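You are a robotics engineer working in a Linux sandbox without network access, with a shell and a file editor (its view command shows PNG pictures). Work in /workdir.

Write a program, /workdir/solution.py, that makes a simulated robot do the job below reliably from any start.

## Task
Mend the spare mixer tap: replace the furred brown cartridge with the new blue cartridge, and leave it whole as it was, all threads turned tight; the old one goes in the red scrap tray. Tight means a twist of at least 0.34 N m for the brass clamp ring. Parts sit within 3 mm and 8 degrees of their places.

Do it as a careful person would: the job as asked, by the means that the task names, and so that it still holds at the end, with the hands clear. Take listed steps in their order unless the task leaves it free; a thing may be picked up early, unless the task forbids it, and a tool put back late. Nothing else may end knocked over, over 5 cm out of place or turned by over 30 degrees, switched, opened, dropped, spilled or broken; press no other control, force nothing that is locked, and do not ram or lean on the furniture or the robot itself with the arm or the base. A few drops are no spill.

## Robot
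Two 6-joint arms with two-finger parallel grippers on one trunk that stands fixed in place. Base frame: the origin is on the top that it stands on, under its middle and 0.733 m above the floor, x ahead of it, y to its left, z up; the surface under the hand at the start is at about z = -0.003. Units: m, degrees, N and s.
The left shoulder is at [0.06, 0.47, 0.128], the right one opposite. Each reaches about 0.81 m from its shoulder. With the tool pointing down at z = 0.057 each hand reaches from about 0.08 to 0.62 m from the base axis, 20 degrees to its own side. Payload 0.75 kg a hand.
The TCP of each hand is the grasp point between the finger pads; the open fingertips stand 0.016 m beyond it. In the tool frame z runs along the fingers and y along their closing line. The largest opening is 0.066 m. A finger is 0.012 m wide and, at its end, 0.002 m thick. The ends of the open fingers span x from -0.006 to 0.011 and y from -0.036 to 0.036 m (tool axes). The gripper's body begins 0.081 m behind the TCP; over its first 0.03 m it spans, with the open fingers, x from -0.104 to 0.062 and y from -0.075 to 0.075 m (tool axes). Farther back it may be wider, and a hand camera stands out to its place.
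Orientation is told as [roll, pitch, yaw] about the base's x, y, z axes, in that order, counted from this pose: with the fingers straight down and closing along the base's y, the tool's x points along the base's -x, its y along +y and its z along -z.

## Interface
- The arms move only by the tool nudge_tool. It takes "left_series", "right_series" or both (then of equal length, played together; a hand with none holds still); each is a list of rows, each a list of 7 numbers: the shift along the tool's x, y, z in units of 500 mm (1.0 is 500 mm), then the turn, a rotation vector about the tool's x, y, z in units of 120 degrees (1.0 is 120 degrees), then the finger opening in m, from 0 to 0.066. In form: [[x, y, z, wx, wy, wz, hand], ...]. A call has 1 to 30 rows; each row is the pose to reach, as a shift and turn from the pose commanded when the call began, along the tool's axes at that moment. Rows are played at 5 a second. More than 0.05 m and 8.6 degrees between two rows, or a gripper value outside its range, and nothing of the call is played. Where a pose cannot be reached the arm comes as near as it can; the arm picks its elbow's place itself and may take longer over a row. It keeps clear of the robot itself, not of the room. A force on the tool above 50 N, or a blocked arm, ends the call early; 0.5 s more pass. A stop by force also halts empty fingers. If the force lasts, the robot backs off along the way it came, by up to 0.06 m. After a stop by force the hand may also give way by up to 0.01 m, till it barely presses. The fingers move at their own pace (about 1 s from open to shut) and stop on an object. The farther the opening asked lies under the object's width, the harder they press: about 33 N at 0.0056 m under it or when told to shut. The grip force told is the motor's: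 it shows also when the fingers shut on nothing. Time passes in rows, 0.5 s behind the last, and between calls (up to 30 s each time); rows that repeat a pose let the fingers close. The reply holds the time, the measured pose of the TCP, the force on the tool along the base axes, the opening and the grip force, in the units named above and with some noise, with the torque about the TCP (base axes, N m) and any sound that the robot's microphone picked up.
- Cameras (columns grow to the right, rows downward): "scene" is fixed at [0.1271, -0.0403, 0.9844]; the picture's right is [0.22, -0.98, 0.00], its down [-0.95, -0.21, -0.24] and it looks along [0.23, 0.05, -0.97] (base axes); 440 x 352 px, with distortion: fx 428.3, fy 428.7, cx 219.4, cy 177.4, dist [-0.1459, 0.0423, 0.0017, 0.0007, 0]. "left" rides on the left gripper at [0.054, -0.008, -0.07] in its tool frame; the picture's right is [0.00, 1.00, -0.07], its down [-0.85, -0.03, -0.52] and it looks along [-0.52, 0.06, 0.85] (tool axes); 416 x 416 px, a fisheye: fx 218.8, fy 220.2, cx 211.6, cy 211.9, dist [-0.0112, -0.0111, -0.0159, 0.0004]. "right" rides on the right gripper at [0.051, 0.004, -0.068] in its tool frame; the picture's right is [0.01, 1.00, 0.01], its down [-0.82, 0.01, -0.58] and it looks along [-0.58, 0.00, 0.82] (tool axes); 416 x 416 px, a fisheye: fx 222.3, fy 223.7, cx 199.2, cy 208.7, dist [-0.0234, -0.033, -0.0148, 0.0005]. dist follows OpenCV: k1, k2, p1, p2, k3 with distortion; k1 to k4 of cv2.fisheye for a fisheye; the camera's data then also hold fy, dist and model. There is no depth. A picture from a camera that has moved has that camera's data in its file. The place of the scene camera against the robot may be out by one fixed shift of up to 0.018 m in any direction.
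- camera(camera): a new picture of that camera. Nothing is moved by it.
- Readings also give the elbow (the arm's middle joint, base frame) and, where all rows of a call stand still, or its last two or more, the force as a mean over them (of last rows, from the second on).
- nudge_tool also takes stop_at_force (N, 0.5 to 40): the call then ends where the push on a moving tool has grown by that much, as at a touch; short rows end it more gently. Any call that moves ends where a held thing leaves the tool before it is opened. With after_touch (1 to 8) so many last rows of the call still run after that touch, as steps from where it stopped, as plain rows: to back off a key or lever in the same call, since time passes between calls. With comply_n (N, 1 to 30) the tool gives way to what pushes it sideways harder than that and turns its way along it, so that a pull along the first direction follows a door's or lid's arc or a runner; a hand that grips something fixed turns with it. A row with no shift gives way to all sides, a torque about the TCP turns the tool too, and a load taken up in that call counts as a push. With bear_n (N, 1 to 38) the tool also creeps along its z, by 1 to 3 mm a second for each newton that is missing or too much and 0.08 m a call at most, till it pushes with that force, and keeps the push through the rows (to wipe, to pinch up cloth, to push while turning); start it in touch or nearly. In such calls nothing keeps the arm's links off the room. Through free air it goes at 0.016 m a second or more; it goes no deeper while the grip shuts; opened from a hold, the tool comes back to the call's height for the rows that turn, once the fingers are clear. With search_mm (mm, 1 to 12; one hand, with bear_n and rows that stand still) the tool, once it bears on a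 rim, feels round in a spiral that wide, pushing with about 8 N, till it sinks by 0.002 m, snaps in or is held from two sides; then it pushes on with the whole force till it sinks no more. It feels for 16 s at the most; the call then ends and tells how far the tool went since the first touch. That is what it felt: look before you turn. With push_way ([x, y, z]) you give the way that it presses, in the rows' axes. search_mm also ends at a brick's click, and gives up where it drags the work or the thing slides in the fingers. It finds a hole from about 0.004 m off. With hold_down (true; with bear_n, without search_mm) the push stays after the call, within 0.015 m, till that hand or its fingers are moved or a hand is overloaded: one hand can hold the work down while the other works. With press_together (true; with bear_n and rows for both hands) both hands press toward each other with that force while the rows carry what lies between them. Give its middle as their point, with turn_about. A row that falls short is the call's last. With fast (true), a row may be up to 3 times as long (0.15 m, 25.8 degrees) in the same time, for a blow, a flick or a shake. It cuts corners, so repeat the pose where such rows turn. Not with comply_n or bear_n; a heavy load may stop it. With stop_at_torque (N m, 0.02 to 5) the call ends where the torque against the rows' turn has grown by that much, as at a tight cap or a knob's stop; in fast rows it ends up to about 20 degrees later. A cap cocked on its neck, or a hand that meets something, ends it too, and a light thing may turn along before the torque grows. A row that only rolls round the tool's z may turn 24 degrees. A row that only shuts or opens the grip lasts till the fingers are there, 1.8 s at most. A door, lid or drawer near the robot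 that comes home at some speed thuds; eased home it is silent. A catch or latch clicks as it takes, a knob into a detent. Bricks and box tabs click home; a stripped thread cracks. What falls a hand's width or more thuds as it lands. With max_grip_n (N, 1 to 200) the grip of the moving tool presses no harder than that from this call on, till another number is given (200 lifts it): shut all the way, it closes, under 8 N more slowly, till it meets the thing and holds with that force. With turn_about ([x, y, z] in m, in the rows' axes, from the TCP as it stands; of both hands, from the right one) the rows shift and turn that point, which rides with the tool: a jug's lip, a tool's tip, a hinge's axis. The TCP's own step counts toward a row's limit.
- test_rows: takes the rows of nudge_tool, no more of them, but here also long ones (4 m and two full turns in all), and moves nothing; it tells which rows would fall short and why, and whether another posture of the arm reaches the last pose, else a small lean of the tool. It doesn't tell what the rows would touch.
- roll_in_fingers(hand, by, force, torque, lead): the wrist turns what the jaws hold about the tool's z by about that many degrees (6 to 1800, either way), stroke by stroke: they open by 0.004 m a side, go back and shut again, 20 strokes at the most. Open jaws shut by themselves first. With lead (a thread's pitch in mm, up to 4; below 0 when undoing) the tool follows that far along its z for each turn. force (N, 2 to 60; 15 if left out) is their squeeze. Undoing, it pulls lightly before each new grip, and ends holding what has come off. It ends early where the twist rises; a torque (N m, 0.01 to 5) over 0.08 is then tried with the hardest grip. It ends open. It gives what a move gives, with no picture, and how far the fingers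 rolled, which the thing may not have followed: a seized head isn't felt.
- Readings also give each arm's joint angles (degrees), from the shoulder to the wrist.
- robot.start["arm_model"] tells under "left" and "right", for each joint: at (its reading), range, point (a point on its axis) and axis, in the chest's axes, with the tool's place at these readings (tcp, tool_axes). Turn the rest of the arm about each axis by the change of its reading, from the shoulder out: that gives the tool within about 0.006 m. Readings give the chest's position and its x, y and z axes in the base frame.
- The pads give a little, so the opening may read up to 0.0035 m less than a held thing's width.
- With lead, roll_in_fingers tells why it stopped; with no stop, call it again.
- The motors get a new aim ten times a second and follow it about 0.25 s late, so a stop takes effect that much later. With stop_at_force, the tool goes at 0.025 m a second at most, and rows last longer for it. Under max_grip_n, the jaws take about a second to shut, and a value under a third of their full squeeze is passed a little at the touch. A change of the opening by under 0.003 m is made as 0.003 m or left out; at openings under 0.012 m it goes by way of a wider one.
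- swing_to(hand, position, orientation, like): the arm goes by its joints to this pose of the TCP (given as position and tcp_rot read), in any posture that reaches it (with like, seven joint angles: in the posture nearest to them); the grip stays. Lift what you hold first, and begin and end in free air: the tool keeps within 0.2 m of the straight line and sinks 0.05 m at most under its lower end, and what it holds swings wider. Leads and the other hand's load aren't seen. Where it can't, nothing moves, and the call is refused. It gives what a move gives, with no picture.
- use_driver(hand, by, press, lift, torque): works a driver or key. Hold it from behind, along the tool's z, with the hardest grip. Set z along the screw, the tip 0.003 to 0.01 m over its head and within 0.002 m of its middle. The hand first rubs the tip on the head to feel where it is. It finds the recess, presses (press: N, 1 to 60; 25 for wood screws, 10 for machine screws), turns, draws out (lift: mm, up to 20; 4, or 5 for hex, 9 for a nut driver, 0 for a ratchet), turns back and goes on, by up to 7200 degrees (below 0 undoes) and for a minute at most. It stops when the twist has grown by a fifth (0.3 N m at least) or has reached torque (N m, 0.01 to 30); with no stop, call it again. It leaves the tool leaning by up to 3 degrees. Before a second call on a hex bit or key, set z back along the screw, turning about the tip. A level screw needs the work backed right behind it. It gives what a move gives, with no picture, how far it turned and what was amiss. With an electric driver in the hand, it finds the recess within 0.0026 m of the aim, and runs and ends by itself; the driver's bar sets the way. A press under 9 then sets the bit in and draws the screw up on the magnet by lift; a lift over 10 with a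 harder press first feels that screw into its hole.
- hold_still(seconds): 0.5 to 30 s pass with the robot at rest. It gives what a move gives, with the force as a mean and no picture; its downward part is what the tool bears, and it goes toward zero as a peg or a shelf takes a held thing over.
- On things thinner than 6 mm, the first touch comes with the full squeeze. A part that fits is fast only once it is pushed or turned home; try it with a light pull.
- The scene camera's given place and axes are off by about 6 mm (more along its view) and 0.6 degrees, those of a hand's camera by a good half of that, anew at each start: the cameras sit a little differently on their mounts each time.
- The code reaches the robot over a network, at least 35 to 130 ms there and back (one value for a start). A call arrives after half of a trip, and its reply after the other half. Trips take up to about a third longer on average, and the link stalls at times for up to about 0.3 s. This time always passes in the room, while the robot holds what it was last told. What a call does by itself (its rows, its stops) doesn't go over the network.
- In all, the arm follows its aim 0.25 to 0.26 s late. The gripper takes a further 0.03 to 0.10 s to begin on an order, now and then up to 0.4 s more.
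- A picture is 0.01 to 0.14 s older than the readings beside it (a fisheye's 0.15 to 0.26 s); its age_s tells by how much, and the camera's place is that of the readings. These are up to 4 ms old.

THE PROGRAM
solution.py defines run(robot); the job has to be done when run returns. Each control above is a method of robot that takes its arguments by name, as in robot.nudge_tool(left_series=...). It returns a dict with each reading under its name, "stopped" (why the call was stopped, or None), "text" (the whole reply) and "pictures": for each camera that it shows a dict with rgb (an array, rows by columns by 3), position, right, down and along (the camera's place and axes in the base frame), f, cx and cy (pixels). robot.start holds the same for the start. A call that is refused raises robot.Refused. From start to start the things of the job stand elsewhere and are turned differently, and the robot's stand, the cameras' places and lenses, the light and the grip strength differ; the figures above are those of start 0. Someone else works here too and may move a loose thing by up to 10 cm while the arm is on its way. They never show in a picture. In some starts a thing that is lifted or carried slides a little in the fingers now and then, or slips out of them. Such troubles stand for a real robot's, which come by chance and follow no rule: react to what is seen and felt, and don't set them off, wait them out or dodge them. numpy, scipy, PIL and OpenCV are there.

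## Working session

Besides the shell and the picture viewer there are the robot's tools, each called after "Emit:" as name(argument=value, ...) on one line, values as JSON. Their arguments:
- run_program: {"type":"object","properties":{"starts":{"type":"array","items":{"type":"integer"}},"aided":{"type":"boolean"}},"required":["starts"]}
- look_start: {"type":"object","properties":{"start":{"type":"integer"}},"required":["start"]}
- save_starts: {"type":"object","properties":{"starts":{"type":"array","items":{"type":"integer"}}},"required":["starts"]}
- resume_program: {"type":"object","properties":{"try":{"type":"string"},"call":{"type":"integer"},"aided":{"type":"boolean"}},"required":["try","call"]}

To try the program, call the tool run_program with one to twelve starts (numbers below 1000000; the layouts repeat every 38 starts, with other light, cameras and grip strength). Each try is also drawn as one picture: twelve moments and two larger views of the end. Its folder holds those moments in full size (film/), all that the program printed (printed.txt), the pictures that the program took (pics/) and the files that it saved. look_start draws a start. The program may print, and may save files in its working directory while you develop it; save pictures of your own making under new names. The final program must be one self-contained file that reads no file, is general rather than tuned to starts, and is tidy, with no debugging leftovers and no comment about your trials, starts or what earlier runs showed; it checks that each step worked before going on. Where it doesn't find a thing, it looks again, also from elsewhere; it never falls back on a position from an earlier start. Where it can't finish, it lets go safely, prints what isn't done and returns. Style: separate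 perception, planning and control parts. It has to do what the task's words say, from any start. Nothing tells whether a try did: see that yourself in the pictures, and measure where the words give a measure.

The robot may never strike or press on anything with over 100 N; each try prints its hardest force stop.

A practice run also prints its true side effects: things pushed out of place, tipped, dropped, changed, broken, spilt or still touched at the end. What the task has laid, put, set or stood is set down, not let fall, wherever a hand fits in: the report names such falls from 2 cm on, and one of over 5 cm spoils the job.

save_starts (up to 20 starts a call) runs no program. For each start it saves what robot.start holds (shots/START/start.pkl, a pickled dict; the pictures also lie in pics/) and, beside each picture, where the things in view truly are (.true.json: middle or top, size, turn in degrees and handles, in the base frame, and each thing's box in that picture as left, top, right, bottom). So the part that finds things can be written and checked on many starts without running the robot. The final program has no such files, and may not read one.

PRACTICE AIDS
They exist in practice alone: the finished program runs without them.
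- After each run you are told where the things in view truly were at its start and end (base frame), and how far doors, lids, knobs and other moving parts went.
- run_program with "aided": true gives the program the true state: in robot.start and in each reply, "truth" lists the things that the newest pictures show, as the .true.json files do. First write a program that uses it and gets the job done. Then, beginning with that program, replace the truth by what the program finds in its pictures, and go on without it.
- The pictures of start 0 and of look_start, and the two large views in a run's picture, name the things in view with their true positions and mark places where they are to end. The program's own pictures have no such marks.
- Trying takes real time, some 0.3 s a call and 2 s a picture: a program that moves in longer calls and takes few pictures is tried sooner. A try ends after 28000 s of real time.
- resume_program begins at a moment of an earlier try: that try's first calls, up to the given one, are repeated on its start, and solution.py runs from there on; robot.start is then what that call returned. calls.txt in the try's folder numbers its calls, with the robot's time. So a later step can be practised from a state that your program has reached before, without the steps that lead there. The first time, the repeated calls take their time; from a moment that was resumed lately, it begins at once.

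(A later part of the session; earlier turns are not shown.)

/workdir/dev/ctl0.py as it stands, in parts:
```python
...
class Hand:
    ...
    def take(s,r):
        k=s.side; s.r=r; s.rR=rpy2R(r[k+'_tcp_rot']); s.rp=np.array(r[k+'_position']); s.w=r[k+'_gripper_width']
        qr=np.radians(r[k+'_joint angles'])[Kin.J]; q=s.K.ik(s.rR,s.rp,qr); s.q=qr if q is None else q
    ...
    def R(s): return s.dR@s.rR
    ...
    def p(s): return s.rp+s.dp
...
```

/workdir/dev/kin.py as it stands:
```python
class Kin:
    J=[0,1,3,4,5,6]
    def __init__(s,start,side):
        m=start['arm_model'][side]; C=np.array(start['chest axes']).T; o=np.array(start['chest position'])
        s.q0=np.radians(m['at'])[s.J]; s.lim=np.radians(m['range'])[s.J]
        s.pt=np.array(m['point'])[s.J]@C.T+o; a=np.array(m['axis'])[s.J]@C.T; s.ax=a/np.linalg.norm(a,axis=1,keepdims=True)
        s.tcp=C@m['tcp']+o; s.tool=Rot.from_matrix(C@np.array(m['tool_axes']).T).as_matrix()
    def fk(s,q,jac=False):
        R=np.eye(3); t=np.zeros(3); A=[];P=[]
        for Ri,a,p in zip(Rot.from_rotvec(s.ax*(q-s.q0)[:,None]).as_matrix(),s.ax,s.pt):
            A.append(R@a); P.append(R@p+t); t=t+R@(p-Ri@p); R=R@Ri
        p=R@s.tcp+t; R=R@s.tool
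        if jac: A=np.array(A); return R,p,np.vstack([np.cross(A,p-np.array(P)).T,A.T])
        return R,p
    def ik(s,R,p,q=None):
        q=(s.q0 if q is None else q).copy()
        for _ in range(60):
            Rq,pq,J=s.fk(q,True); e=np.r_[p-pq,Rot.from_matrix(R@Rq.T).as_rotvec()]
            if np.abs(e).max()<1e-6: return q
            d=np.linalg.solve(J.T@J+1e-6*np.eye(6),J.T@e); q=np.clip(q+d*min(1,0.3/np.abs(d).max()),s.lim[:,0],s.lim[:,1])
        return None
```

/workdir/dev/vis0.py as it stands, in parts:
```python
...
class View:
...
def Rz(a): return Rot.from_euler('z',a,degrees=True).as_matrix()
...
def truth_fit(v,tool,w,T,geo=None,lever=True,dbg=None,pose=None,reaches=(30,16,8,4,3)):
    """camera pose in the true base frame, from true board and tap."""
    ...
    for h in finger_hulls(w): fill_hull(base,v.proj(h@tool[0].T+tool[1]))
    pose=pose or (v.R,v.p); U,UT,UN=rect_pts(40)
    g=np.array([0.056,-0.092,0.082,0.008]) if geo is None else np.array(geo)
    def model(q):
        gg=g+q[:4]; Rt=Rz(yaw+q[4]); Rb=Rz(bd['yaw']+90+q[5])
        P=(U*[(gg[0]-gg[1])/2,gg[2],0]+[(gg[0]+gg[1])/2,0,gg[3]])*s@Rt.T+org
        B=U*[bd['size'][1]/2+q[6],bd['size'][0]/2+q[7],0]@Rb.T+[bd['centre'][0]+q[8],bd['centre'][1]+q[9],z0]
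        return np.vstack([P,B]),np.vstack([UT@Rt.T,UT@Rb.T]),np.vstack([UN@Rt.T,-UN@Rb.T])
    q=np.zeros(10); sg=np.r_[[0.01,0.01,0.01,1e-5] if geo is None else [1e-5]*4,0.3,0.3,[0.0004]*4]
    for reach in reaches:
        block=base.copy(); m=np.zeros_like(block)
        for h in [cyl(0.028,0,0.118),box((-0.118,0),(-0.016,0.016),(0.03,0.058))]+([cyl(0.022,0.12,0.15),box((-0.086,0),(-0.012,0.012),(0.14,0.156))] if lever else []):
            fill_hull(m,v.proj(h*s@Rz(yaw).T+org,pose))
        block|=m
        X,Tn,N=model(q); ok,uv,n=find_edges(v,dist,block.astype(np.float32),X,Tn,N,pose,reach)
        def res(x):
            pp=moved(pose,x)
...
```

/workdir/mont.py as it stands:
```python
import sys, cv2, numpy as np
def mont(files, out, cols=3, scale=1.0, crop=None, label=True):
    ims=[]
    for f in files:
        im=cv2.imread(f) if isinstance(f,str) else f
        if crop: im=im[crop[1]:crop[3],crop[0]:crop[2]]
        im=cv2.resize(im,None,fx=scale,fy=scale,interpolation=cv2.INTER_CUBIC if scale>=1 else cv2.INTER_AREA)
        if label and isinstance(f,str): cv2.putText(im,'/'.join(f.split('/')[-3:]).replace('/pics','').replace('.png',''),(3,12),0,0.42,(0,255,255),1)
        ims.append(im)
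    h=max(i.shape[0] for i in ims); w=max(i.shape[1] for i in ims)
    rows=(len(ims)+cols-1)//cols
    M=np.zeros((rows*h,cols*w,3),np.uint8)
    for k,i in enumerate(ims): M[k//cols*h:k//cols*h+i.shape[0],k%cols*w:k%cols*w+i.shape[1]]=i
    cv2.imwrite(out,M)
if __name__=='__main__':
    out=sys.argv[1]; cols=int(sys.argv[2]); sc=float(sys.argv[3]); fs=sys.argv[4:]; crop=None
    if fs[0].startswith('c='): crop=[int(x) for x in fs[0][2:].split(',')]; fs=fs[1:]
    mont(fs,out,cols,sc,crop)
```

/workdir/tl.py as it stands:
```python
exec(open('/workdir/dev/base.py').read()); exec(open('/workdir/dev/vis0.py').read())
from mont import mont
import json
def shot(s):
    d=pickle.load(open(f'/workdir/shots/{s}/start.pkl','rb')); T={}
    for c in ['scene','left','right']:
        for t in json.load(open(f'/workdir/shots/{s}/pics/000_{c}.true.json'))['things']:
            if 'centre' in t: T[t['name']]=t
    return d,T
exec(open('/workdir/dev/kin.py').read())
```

```bash
cd /workdir && cat > t7.py <<'E'
exec(open('tl.py').read())
for s in range(40):
    d,T=shot(s); tap=T['spare mixer tap']; sc=sum(tap['size'])/(0.164+0.174+0.092); yaw=tap['yaw']+90
    org=np.array(tap['centre'])+Rz(yaw)@[0.031*sc,0,0]
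    f=lambda p:' '.join('%.3f'%np.hypot(p[0]-0.06,p[1]-y) for y in(0.47,-0.47))
    loc=lambda p:((np.array(p)-org)@Rz(yaw))[:2].round(3)
    b=T['mixer work board']; n=T['new blue cartridge']; t=T['red scrap tray']
    print(s,'%.2f'%sc,int(yaw),'tap',f(org),'new',f(n['centre']),loc(n['centre']),'tray',f(t['centre']),loc(t['centre']),'bd',loc(b['centre']),b['size'][:2],int(b['yaw']-tap['yaw']))
E
python t7.py | tr -s ' '
```

```text
0 1.00 5 tap 0.527 0.606 new 0.405 0.694 [-0.033 0.125] tray 0.732 0.476 [ 0.031 -0.215] bd [-0.03 -0. ] [0.601, 0.29] 0
1 0.98 -6 tap 0.573 0.547 new 0.387 0.682 [-0.081 0.176] tray 0.777 0.423 [ 0.063 -0.205] bd [-0.035 0.006] [0.554, 0.313] 10
2 1.01 1 tap 0.487 0.596 new 0.329 0.761 [-0.019 0.189] tray 0.670 0.423 [-0.002 -0.207] bd [-0.039 0.008] [0.572, 0.322] -10
3 0.97 -7 tap 0.578 0.554 new 0.532 0.681 [0.049 0.118] tray 0.781 0.447 [ 0.079 -0.195] bd [-0.041 0.021] [0.622, 0.321] 12
4 1.06 -25 tap 0.544 0.523 new 0.509 0.722 [0.058 0.193] tray 0.761 0.304 [ 0.074 -0.238] bd [-0.035 -0.026] [0.589, 0.296] 11
5 1.03 1 tap 0.487 0.589 new 0.392 0.793 [0.07 0.193] tray 0.709 0.419 [ 0.032 -0.233] bd [-0.04 -0.019] [0.587, 0.309] 1
6 1.06 -3 tap 0.543 0.547 new 0.506 0.720 [0.1 0.143] tray 0.767 0.394 [ 0.049 -0.23 ] bd [-0.029 -0.012] [0.581, 0.304] 3
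7 0.97 11 tap 0.552 0.573 new 0.386 0.709 [-0.011 0.181] tray 0.742 0.465 [ 0.015 -0.197] bd [-0.031 0.015] [0.556, 0.303] -6
8 1.02 -21 tap 0.567 0.480 new 0.500 0.666 [0.048 0.181] tray 0.780 0.280 [ 0.063 -0.226] bd [-0.028 -0.013] [0.572, 0.285] 6
9 1.02 -15 tap 0.519 0.553 new 0.437 0.799 [0.052 0.24 ] tray 0.707 0.440 [ 0.103 -0.162] bd [-0.035 0.022] [0.612, 0.306] 17
10 1.01 2 tap 0.573 0.538 new 0.356 0.704 [-0.061 0.219] tray 0.780 0.427 [ 0.048 -0.208] bd [-0.032 0.018] [0.634, 0.3] 5
11 0.97 1 tap 0.488 0.652 new 0.512 0.779 [0.109 0.082] tray 0.692 0.473 [ 0.014 -0.236] bd [-0.029 -0. ] [0.638, 0.315] 0
12 1.04 18 tap 0.436 0.675 new 0.329 0.764 [-0.003 0.119] tray 0.642 0.506 [-0.032 -0.225] bd [-0.036 -0.01 ] [0.564, 0.284] -14
13 1.05 -5 tap 0.549 0.559 new 0.504 0.745 [0.09 0.162] tray 0.719 0.378 [-0.011 -0.207] bd [-0.038 0.006] [0.562, 0.297] -9
14 1.00 3 tap 0.610 0.475 new 0.551 0.638 [0.102 0.128] tray 0.799 0.364 [ 0.025 -0.192] bd [-0.032 0.018] [0.579, 0.291] -4
15 0.97 15 tap 0.651 0.510 new 0.476 0.645 [0.014 0.191] tray 0.868 0.415 [-0.013 -0.226] bd [-0.043 0.019] [0.622, 0.299] -7
16 0.90 -3 tap 0.554 0.555 new 0.512 0.741 [0.099 0.158] tray 0.742 0.390 [ 0.009 -0.212] bd [-0.035 0.011] [0.645, 0.303] -9
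17 0.96 3 tap 0.526 0.566 new 0.401 0.663 [-0.032 0.126] tray 0.741 0.395 [ 0.006 -0.233] bd [-0.034 0.008] [0.611, 0.32] -7
18 0.98 -28 tap 0.560 0.490 new 0.393 0.673 [-0.087 0.178] tray 0.736 0.323 [ 0.079 -0.178] bd [-0.036 0.021] [0.604, 0.299] 15
19 0.97 -16 tap 0.583 0.559 new 0.431 0.649 [-0.101 0.116] tray 0.817 0.401 [ 0.093 -0.239] bd [-0.023 -0.026] [0.65, 0.323] 17
20 0.99 10 tap 0.515 0.570 new 0.466 0.740 [0.114 0.127] tray 0.710 0.447 [ 0.019 -0.2 ] bd [-0.028 0.014] [0.619, 0.296] -4
21 0.98 6 tap 0.611 0.527 new 0.481 0.646 [0.002 0.15 ] tray 0.805 0.377 [-0.024 -0.217] bd [-0.035 0.011] [0.571, 0.294] -9
22 1.02 8 tap 0.456 0.683 new 0.521 0.729 [ 0.089 -0.012] tray 0.652 0.451 [-0.065 -0.249] bd [-0.042 -0.018] [0.621, 0.285] -17
23 0.92 -18 tap 0.541 0.563 new 0.436 0.677 [-0.041 0.123] tray 0.710 0.400 [ 0.051 -0.19 ] bd [-0.042 0.012] [0.577, 0.291] 12
24 1.06 2 tap 0.562 0.592 new 0.410 0.735 [-0.021 0.181] tray 0.784 0.463 [ 0.042 -0.233] bd [-0.033 0. ] [0.643, 0.311] 0
25 0.92 -7 tap 0.471 0.599 new 0.336 0.691 [-0.076 0.113] tray 0.690 0.484 [ 0.113 -0.189] bd [-0.023 -0.016] [0.567, 0.304] 18
26 1.01 19 tap 0.523 0.558 new 0.399 0.719 [0.072 0.155] tray 0.767 0.424 [-0.008 -0.248] bd [-0.033 -0.01 ] [0.608, 0.301] -6
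27 0.98 -18 tap 0.525 0.567 new 0.415 0.744 [-0.016 0.182] tray 0.708 0.432 [ 0.089 -0.173] bd [-0.035 0.021] [0.607, 0.324] 9
28 0.93 -7 tap 0.619 0.443 new 0.433 0.617 [-0.039 0.199] tray 0.818 0.303 [ 0.037 -0.205] bd [-0.034 0.021] [0.627, 0.3] -1
29 0.94 0 tap 0.544 0.604 new 0.349 0.744 [-0.076 0.193] tray 0.727 0.469 [ 0.027 -0.201] bd [-0.039 0.011] [0.567, 0.298] -1
30 1.01 -13 tap 0.661 0.444 new 0.523 0.685 [0.036 0.246] tray 0.836 0.309 [ 0.032 -0.191] bd [-0.035 0.028] [0.591, 0.319] 6
31 0.97 -19 tap 0.517 0.617 new 0.576 0.700 [0.099 0.059] tray 0.686 0.453 [ 0.061 -0.192] bd [-0.035 0.016] [0.597, 0.297] 7
32 0.93 -1 tap 0.522 0.541 new 0.464 0.681 [0.067 0.123] tray 0.761 0.334 [ 0.006 -0.259] bd [-0.032 -0.015] [0.633, 0.315] -9
33 0.97 -14 tap 0.532 0.544 new 0.463 0.758 [0.061 0.206] tray 0.732 0.368 [ 0.055 -0.213] bd [-0.029 0.015] [0.623, 0.306] 2
34 1.06 -14 tap 0.547 0.532 new 0.398 0.671 [-0.061 0.154] tray 0.736 0.374 [ 0.058 -0.197] bd [-0.036 0.008] [0.555, 0.297] 8
35 1.06 -2 tap 0.491 0.570 new 0.451 0.721 [0.085 0.126] tray 0.713 0.407 [ 0.05 -0.225] bd [-0.029 -0.017] [0.584, 0.306] 2
36 0.92 -5 tap 0.502 0.611 new 0.379 0.750 [-0.023 0.157] tray 0.699 0.497 [ 0.081 -0.186] bd [-0.022 -0.013] [0.585, 0.278] 16
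37 1.01 -6 tap 0.495 0.587 new 0.486 0.734 [0.096 0.119] tray 0.683 0.391 [ 0.003 -0.221] bd [-0.028 0.02 ] [0.581, 0.308] -8
38 1.00 5 tap 0.527 0.606 new 0.405 0.694 [-0.033 0.125] tray 0.732 0.476 [ 0.031 -0.215] bd [-0.03 -0. ] [0.601, 0.29] 0
39 0.98 -6 tap 0.573 0.547 new 0.387 0.682 [-0.081 0.176] tray 0.777 0.423 [ 0.064 -0.205] bd [-0.035 0.007] [0.554, 0.313] 10
```

```bash
cd /workdir && python - <<'E'
import pickle
for r in ['015','019','022','023']:
    L=pickle.load(open(f'runs/{r}_start0/log.pkl','rb'))
    print(r,' '.join(f"{i}:{l['tag']}:{l['tool'][1][2]:.3f}" for i,l in enumerate(L)))
E
python - <<'E'
import pickle,cv2,numpy as np,sys
sys.path.insert(0,'/workdir')
from mont import mont
ims=[]
for r,idx in (('022',[1,3,6,16,19,20,22]),('019',[5]),('015',[6,8]),('023',[1,-1])):
    L=pickle.load(open(f'/workdir/runs/{r}_start0/log.pkl','rb'))
    for i in idx:
        im=np.ascontiguousarray(L[i]['pic']['rgb'][...,::-1]).astype(np.uint8); cv2.putText(im,f"{r} {i}",(3,14),0,0.5,(0,255,255),1); ims.append(im)
mont(ims,'/workdir/v/a.png',4,1)
E
```

```text
015 0:loc:0.154 1:loc:0.149 2:in:0.122 3:loc:0.175 4:loc:0.177 5:loc:0.100 6:ring:0.059 7:ring:0.025 8:ring:0.024 9:loc:0.178 10:loc:0.168
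019 0:t:0.112 1:t:0.112 2:loc:0.188 3:loc:0.182 4:loc:0.117 5:cover:0.078 6:cover:0.030 7:cover:0.030
022 0:loc:0.109 1:loc:0.109 2:loc:0.111 3:loc:0.183 4:loc:0.183 5:loc:0.178 6:loc:0.150 7:on:0.135 8:loc:0.178 9:loc:0.150 10:on:0.139 11:loc:0.178 12:loc:0.148 13:on:0.120 14:loc:0.177 15:loc:0.151 16:on:0.102 17:loc:0.180 18:loc:0.170 19:loc:0.110 20:lever:0.069 21:lever:0.029 22:lever:0.028 23:loc:0.185
023 0:loc:0.173 1:a:0.173 2:loc:0.176 3:a:0.171 4:loc:0.177 5:a:0.173 6:loc:0.177 7:a:0.172 8:loc:0.175 9:a:0.173 10:loc:0.172 11:a:0.172 12:loc:0.176 13:a:0.171 14:loc:0.173 15:a:0.173 16:on:0.153 17:on:0.128
```

View /workdir/v/a.png

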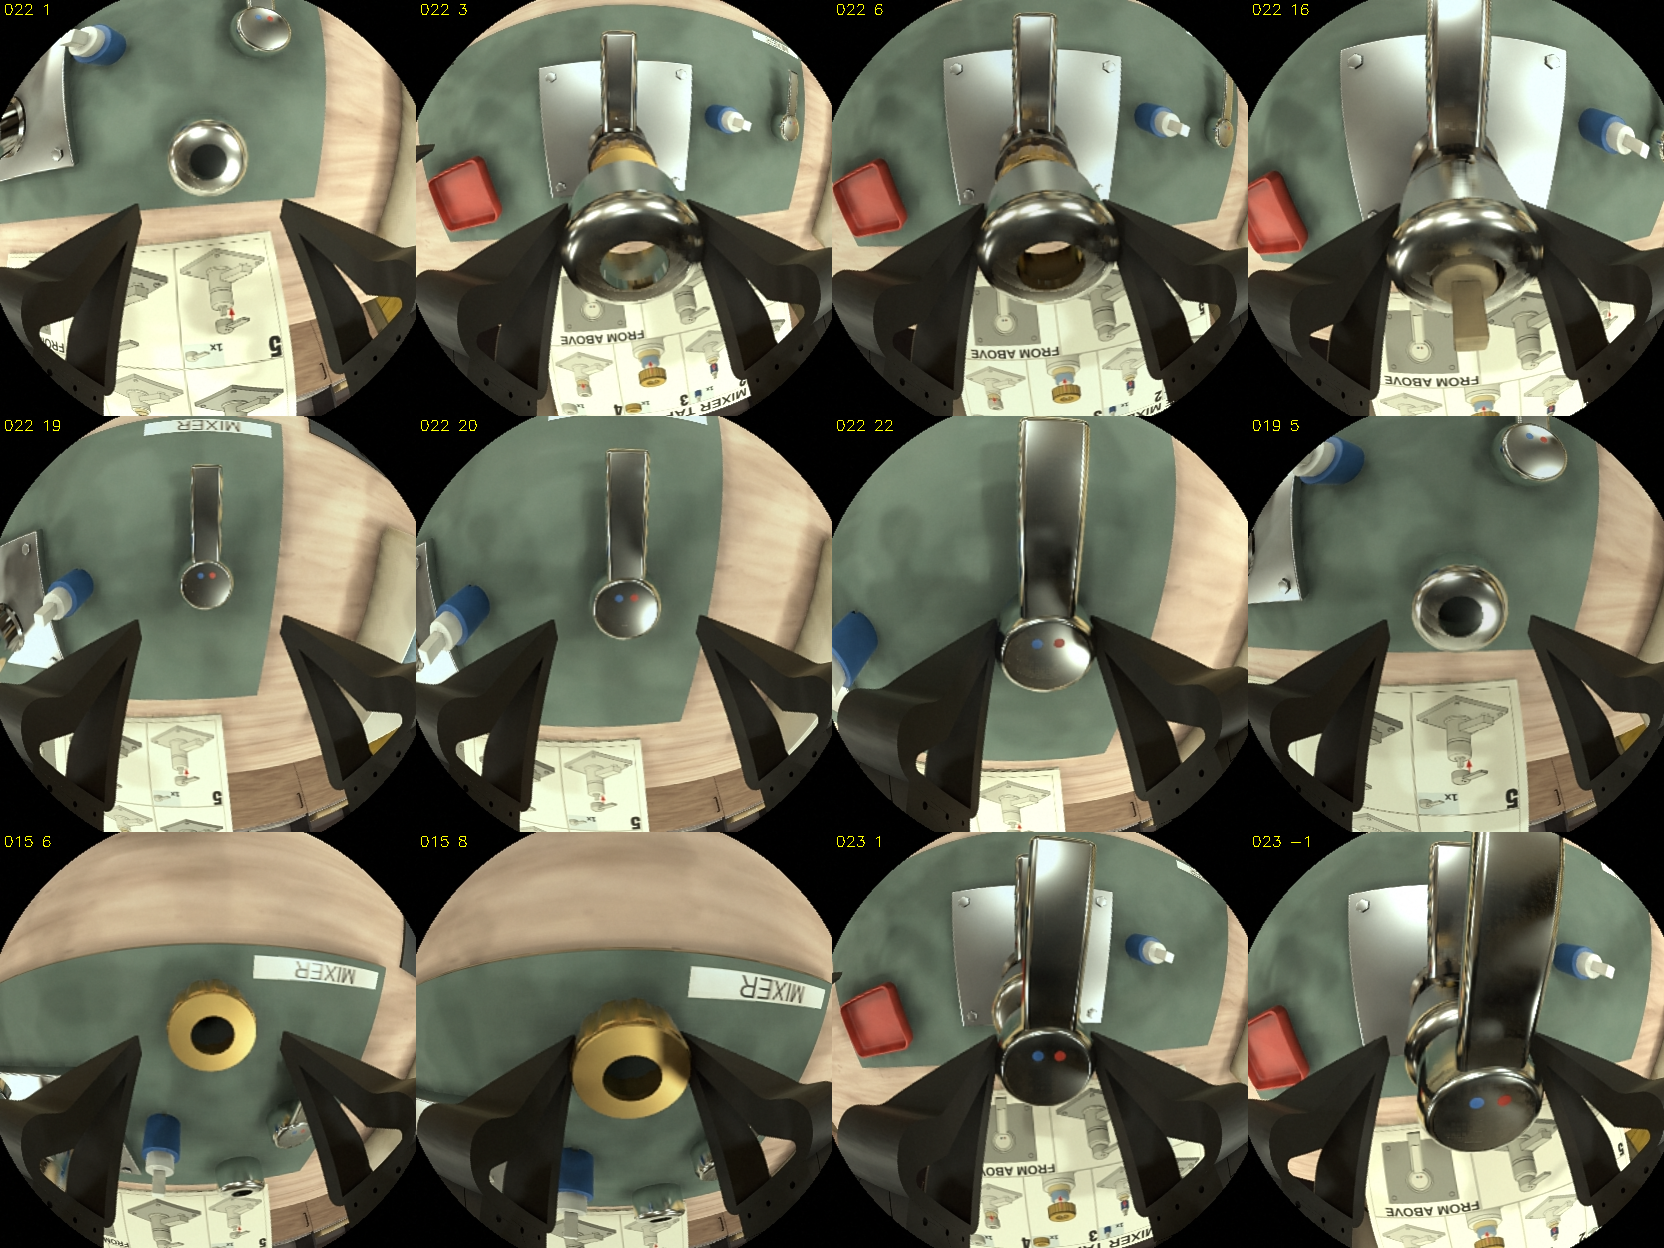

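```bash
cd /workdir && cat > t7.py <<'E'
exec(open('tl.py').read())
A=[]
for s in range(38):
    d,T=shot(s); tap=T['spare mixer tap']; sc=sum(tap['size'])/(0.164+0.174+0.092); yaw=tap['yaw']+90
    c=T['chrome cover']; l=T['tap lever']; n=T['new blue cartridge']; z0=tap['foot_top_z'][0]; t=T['red scrap tray']
    A.append(np.r_[np.r_[tap['size'],c['size'][1:],l['size'],n['size'][1:],np.array(c['foot_top_z'])-z0,np.array(l['foot_top_z'])-z0,((np.array(l['centre'])-c['centre'])@Rz(yaw))[:2],((np.array(tap['centre'])-c['centre'])@Rz(yaw))[:2]]/sc*1000,np.array(t['size'])*1000,l['yaw']-tap['yaw'],(t['yaw']-tap['yaw']+90)%180-90,z0*1000])
A=np.array(A); np.set_printoptions(precision=2); print(A.mean(0)); print(A.std(0)); print(A.mean(0)[:18]/1.0245); print(A.min(0)[18:],A.max(0)[18:])
E
python t7.py; python - <<'E'
import pickle,cv2,numpy as np,sys
sys.path.insert(0,'/workdir')
from mont import mont
ims=[]
for r,i,c in (('010',10,(120,150,280,370)),('005',8,(130,170,290,390)),('007',1,(130,170,290,390))):
    L=pickle.load(open(f'/workdir/runs/{r}_start0/log.pkl','rb'))
    im=np.ascontiguousarray(L[i]['pic']['rgb'][...,::-1]).astype(np.uint8)[c[1]:c[3],c[0]:c[2]]; ims.append(im[::-1,::-1].copy())
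mont(ims,'/workdir/v/a.png',4,3.4)
E
```

```text
[163.76 174.21  92.03  55.16  36.29  42.96 107.21  32.27  30.63  68.48  79.94 116.2  122.71 154.98 -32.16   0.01 -30.97   0.02 110.42  89.63  21.92   0.     5.71   3.71]
[ 0.24  0.25  0.24  0.26  0.29  0.34  0.32  0.26  0.3   0.33  0.38  0.46  0.44  0.51  0.37  0.44  0.39  0.48  4.98  4.03  1.11  0.   30.35  2.9 ]
[159.84 170.04  89.83  53.84  35.42  41.93 104.65  31.5   29.9   66.84  78.03 113.42 119.78 151.28 -31.39   0.01 -30.23   0.02]
[102.  84.  20.   0. -70.  -1.] [119.  97.  24.   0.  71.   9.]
```

View /workdir/v/a.png

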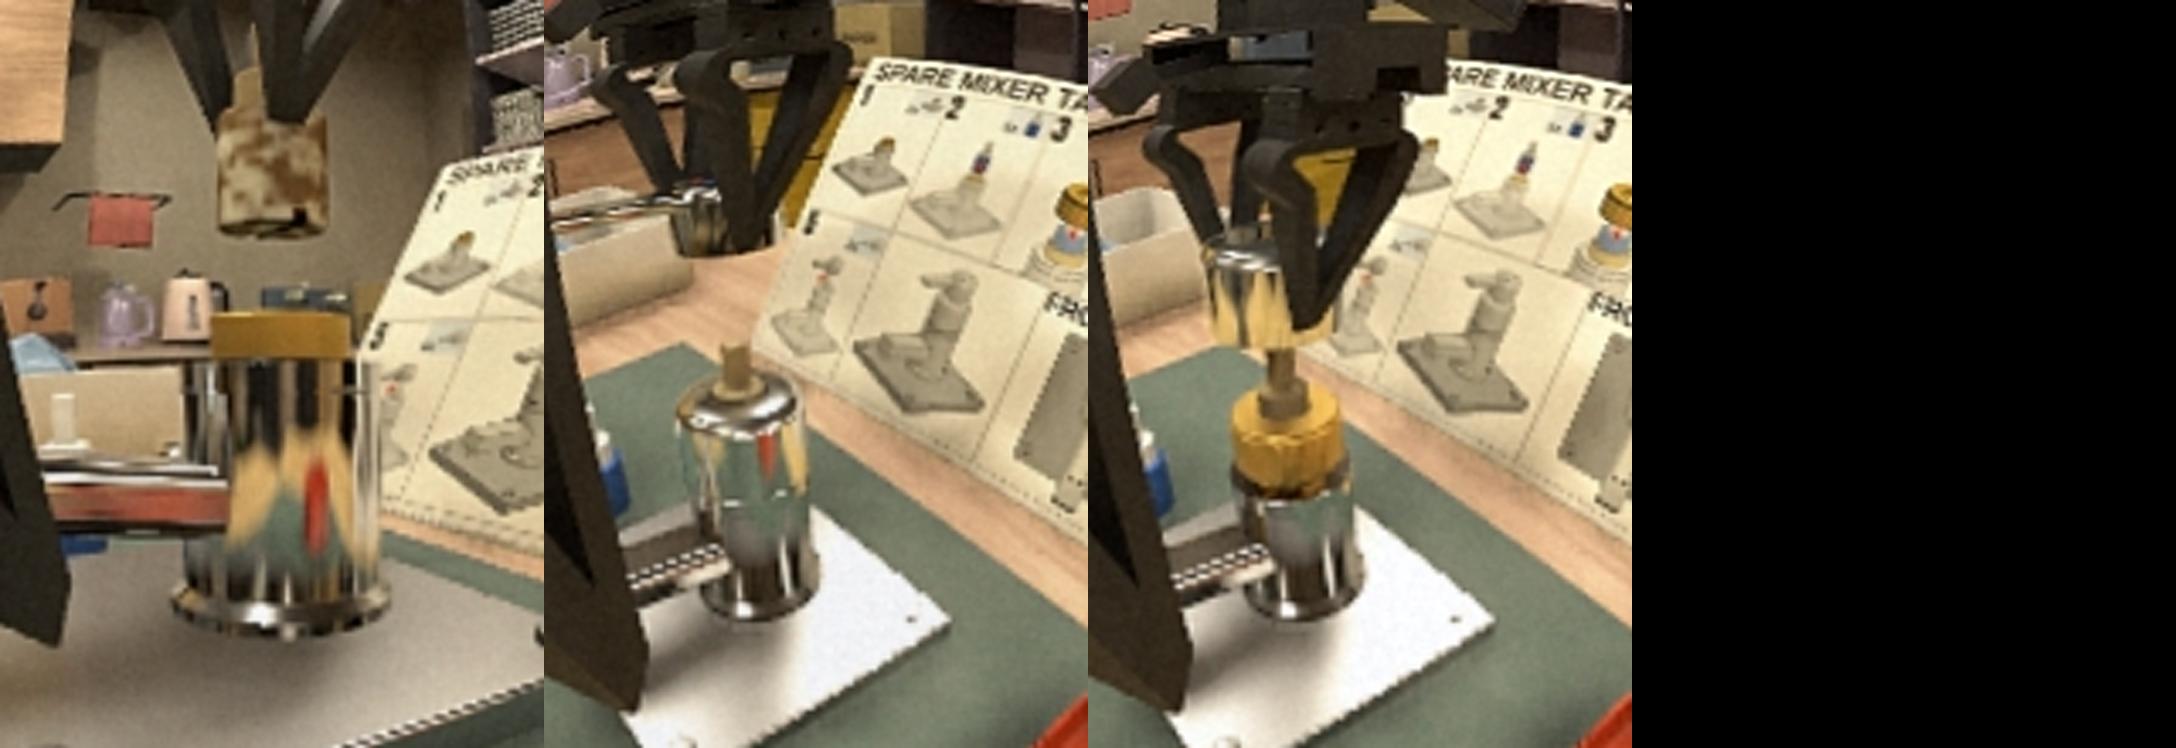

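```bash
cd /workdir && cat > t8.py <<'E'
src=open('tl.py').read(); exec(src)
exec(open('dev/vis0.py').read().replace("[0.01,0.01,0.01,1e-5] if geo is None else [1e-5]*4","[1e-5,0.01,1e-5,0.01]"))
_,T=shot(0)
for run,idx in (('005',[2,3,4]),('006',[2]),('007',[3]),('010',[3,4,7,8,9])):
    L=pickle.load(open(f'runs/{run}_start0/log.pkl','rb'))
    for i in idx:
        l=L[i]; v=View(l['pic']); R,p=l['tool']; v.R,v.p=R@l['cam'][0],p+R@l['cam'][1]
        if run=='010': T['spare mixer tap']['centre'][1]=0.0473
        f=truth_fit(v,(R,p),l['r'][l['side']+'_gripper_width'],T,geo=[0.05635,-0.0973,0.08196,0.008],reaches=(8,4,3))
        print(run,i,f['g']*1000/1.0245,f['n'],f['q'][6:]*1000)
E
python t8.py; cat > t9.py <<'E'
exec(open('tl.py').read())
for s in (0,2,4,6,9,10):
    st,D=pickle.load(open(f'runs/004_start{s}/d.pkl','rb')); prev=None; A=[]
    for d in D:
        k=d['side']; K=Kin(st,k); r=d['r']; q=np.radians(r[k+'_joint angles'])[Kin.J]; qc=K.ik(d['cR'],d['cp'],q)
        if qc is not None and prev is not None and prev[0]==k: A.append((np.degrees(q-prev[1]),np.degrees(qc-q)))
        prev=(k,q)
    A=np.array(A)
    print(s,' | '.join('%.2f %.2f'%(np.median(A[A[:,0,j]<-0.35,1,j]),np.median(A[A[:,0,j]>0.35,1,j])) for j in range(6)))
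for s in range(0,38,3):
    d,T=shot(s); print(s,[(d[k+'_position'],round(float(np.hypot(d[k+'_position'][0]-0.06,d[k+'_position'][1]-y)),2)) for k,y in(('left',.47),('right',-.47))])
E
python t9.py
```

```text
005 2 [ 55.0024 -94.103   79.9999  10.1987] (np.int64(96), np.int64(86)) [-0.132   0.1624 -0.013   0.1455]
005 3 [ 55.0025 -95.1699  80.       9.1521] (np.int64(121), np.int64(101)) [-0.1133  0.0415 -1.6697  0.0386]
005 4 [ 55.0025 -93.7231  80.       9.2922] (np.int64(118), np.int64(88)) [-0.1056  0.0434 -0.0651  0.0297]
006 2 [ 55.0025 -94.0633  80.       9.3109] (np.int64(118), np.int64(87)) [-0.1233  0.0472 -0.0636 -0.0036]
007 3 [ 55.0025 -93.7567  80.       9.3637] (np.int64(117), np.int64(73)) [-0.0824  0.0358 -0.0412 -0.0026]
010 3 [ 55.0025 -94.0316  80.       9.2567] (np.int64(117), np.int64(78)) [-0.0943  0.04   -0.041  -0.0079]
010 4 [ 55.0025 -94.0884  79.9999   9.8816] (np.int64(106), np.int64(37)) [-0.0254  0.0156 -0.0868 -0.0127]
010 7 [ 55.0024 -94.0929  80.      10.9182] (np.int64(78), np.int64(91)) [-0.0187  0.0209  0.0043 -0.0206]
010 8 [ 55.0025 -94.3016  79.9999  10.0479] (np.int64(98), np.int64(41)) [ 0.0794 -0.0179 -0.2159 -0.0269]
010 9 [ 55.0024 -95.8797  80.       8.3826] (np.int64(36), np.int64(6)) [-0.0009  0.     -0.0009 -0.0001]
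0 -0.32 0.03 | -2.27 -0.28 | -0.74 0.10 | -0.22 0.31 | -0.37 0.10 | -0.24 0.17
2 -0.21 0.06 | -2.35 -0.14 | -0.79 -0.07 | -0.28 0.17 | -0.21 0.32 | -0.34 0.05
4 -0.19 0.17 | -2.27 -0.02 | -0.79 0.13 | -0.16 0.20 | -0.04 0.30 | -0.21 0.29
6 -0.14 0.27 | -2.15 -0.29 | -0.90 -0.20 | -0.15 0.20 | -0.05 0.26 | -0.16 0.34
9 -0.28 0.21 | -2.51 -0.19 | -0.92 -0.10 | -0.27 0.21 | 0.01 0.22 | -0.25 0.25
10 -0.28 0.11 | -2.36 -0.41 | -0.68 -0.01 | -0.26 0.14 | -0.18 0.14 | -0.23 0.17
0 [([0.3037, 0.1828, 0.2973], 0.38), ([0.2769, -0.0879, 0.2969], 0.44)]
3 [([0.2709, 0.1062, 0.2901], 0.42), ([0.3094, -0.1722, 0.2899], 0.39)]
6 [([0.2634, 0.1234, 0.2993], 0.4), ([0.265, -0.118, 0.3], 0.41)]
9 [([0.3136, 0.1653, 0.2943], 0.4), ([0.2744, -0.0947, 0.2938], 0.43)]
12 [([0.2749, 0.2244, 0.3003], 0.33), ([0.3003, -0.47, 0.3262], 0.24)]
15 [([0.2801, 0.0764, 0.2907], 0.45), ([0.3294, -0.2585, 0.2916], 0.34)]
18 [([0.2808, 0.073, 0.2882], 0.45), ([0.299, -0.1907, 0.3165], 0.37)]
21 [([0.2776, 0.0865, 0.3111], 0.44), ([0.2905, -0.2036, 0.2892], 0.35)]
24 [([0.2573, 0.1345, 0.3011], 0.39), ([0.2685, -0.1099, 0.3016], 0.42)]
27 [([0.2627, 0.1246, 0.295], 0.4), ([0.2712, -0.1039, 0.2936], 0.42)]
30 [([0.3964, 0.4696, 0.2929], 0.34), ([0.3421, -0.3283, 0.2964], 0.32)]
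33 [([0.272, 0.1018, 0.2889], 0.42), ([0.2685, -0.1111, 0.2899], 0.42)]
36 [([0.3016, 0.1861, 0.2847], 0.37), ([0.2804, -0.0754, 0.2842], 0.45)]
```

```bash
cd /workdir; ls -l --time-style=full-iso runs/004_start*/printed.txt runs/003_start0/printed.txt runs/02[123]_start0/printed.txt dev/e2.py dev/e9.py | awk '{print $7,$9}'; for r in runs/004_start* runs/023_start0; do echo $r $(wc -l < $r/calls.txt) $(grep -c camera $r/calls.txt); done; ls runs/023_start0; du -sh runs; df -h /workdir | tail -1
```

```text
07:03:50.800870941 dev/e2.py
08:10:04.123248813 dev/e9.py
07:01:17.391846665 runs/003_start0/printed.txt
07:04:12.127231342 runs/004_start0/printed.txt
07:04:56.169382195 runs/004_start10/printed.txt
07:04:30.131232000 runs/004_start2/printed.txt
07:04:39.633933720 runs/004_start4/printed.txt
07:04:29.888598421 runs/004_start6/printed.txt
07:04:29.528454373 runs/004_start9/printed.txt
08:04:10.207362849 runs/021_start0/printed.txt
08:09:19.331374147 runs/022_start0/printed.txt
08:18:19.911393905 runs/023_start0/printed.txt
runs/004_start0 187 31
runs/004_start10 187 31
runs/004_start2 187 31
runs/004_start4 187 31
runs/004_start6 187 31
runs/004_start9 187 31
runs/023_start0 1254 119
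calls.txt
film
film.png
log.pkl
pics
printed.txt
solution.py
state.pkl
386M	runs
/dev/vda        252G  1.9G   80G   3% /
```

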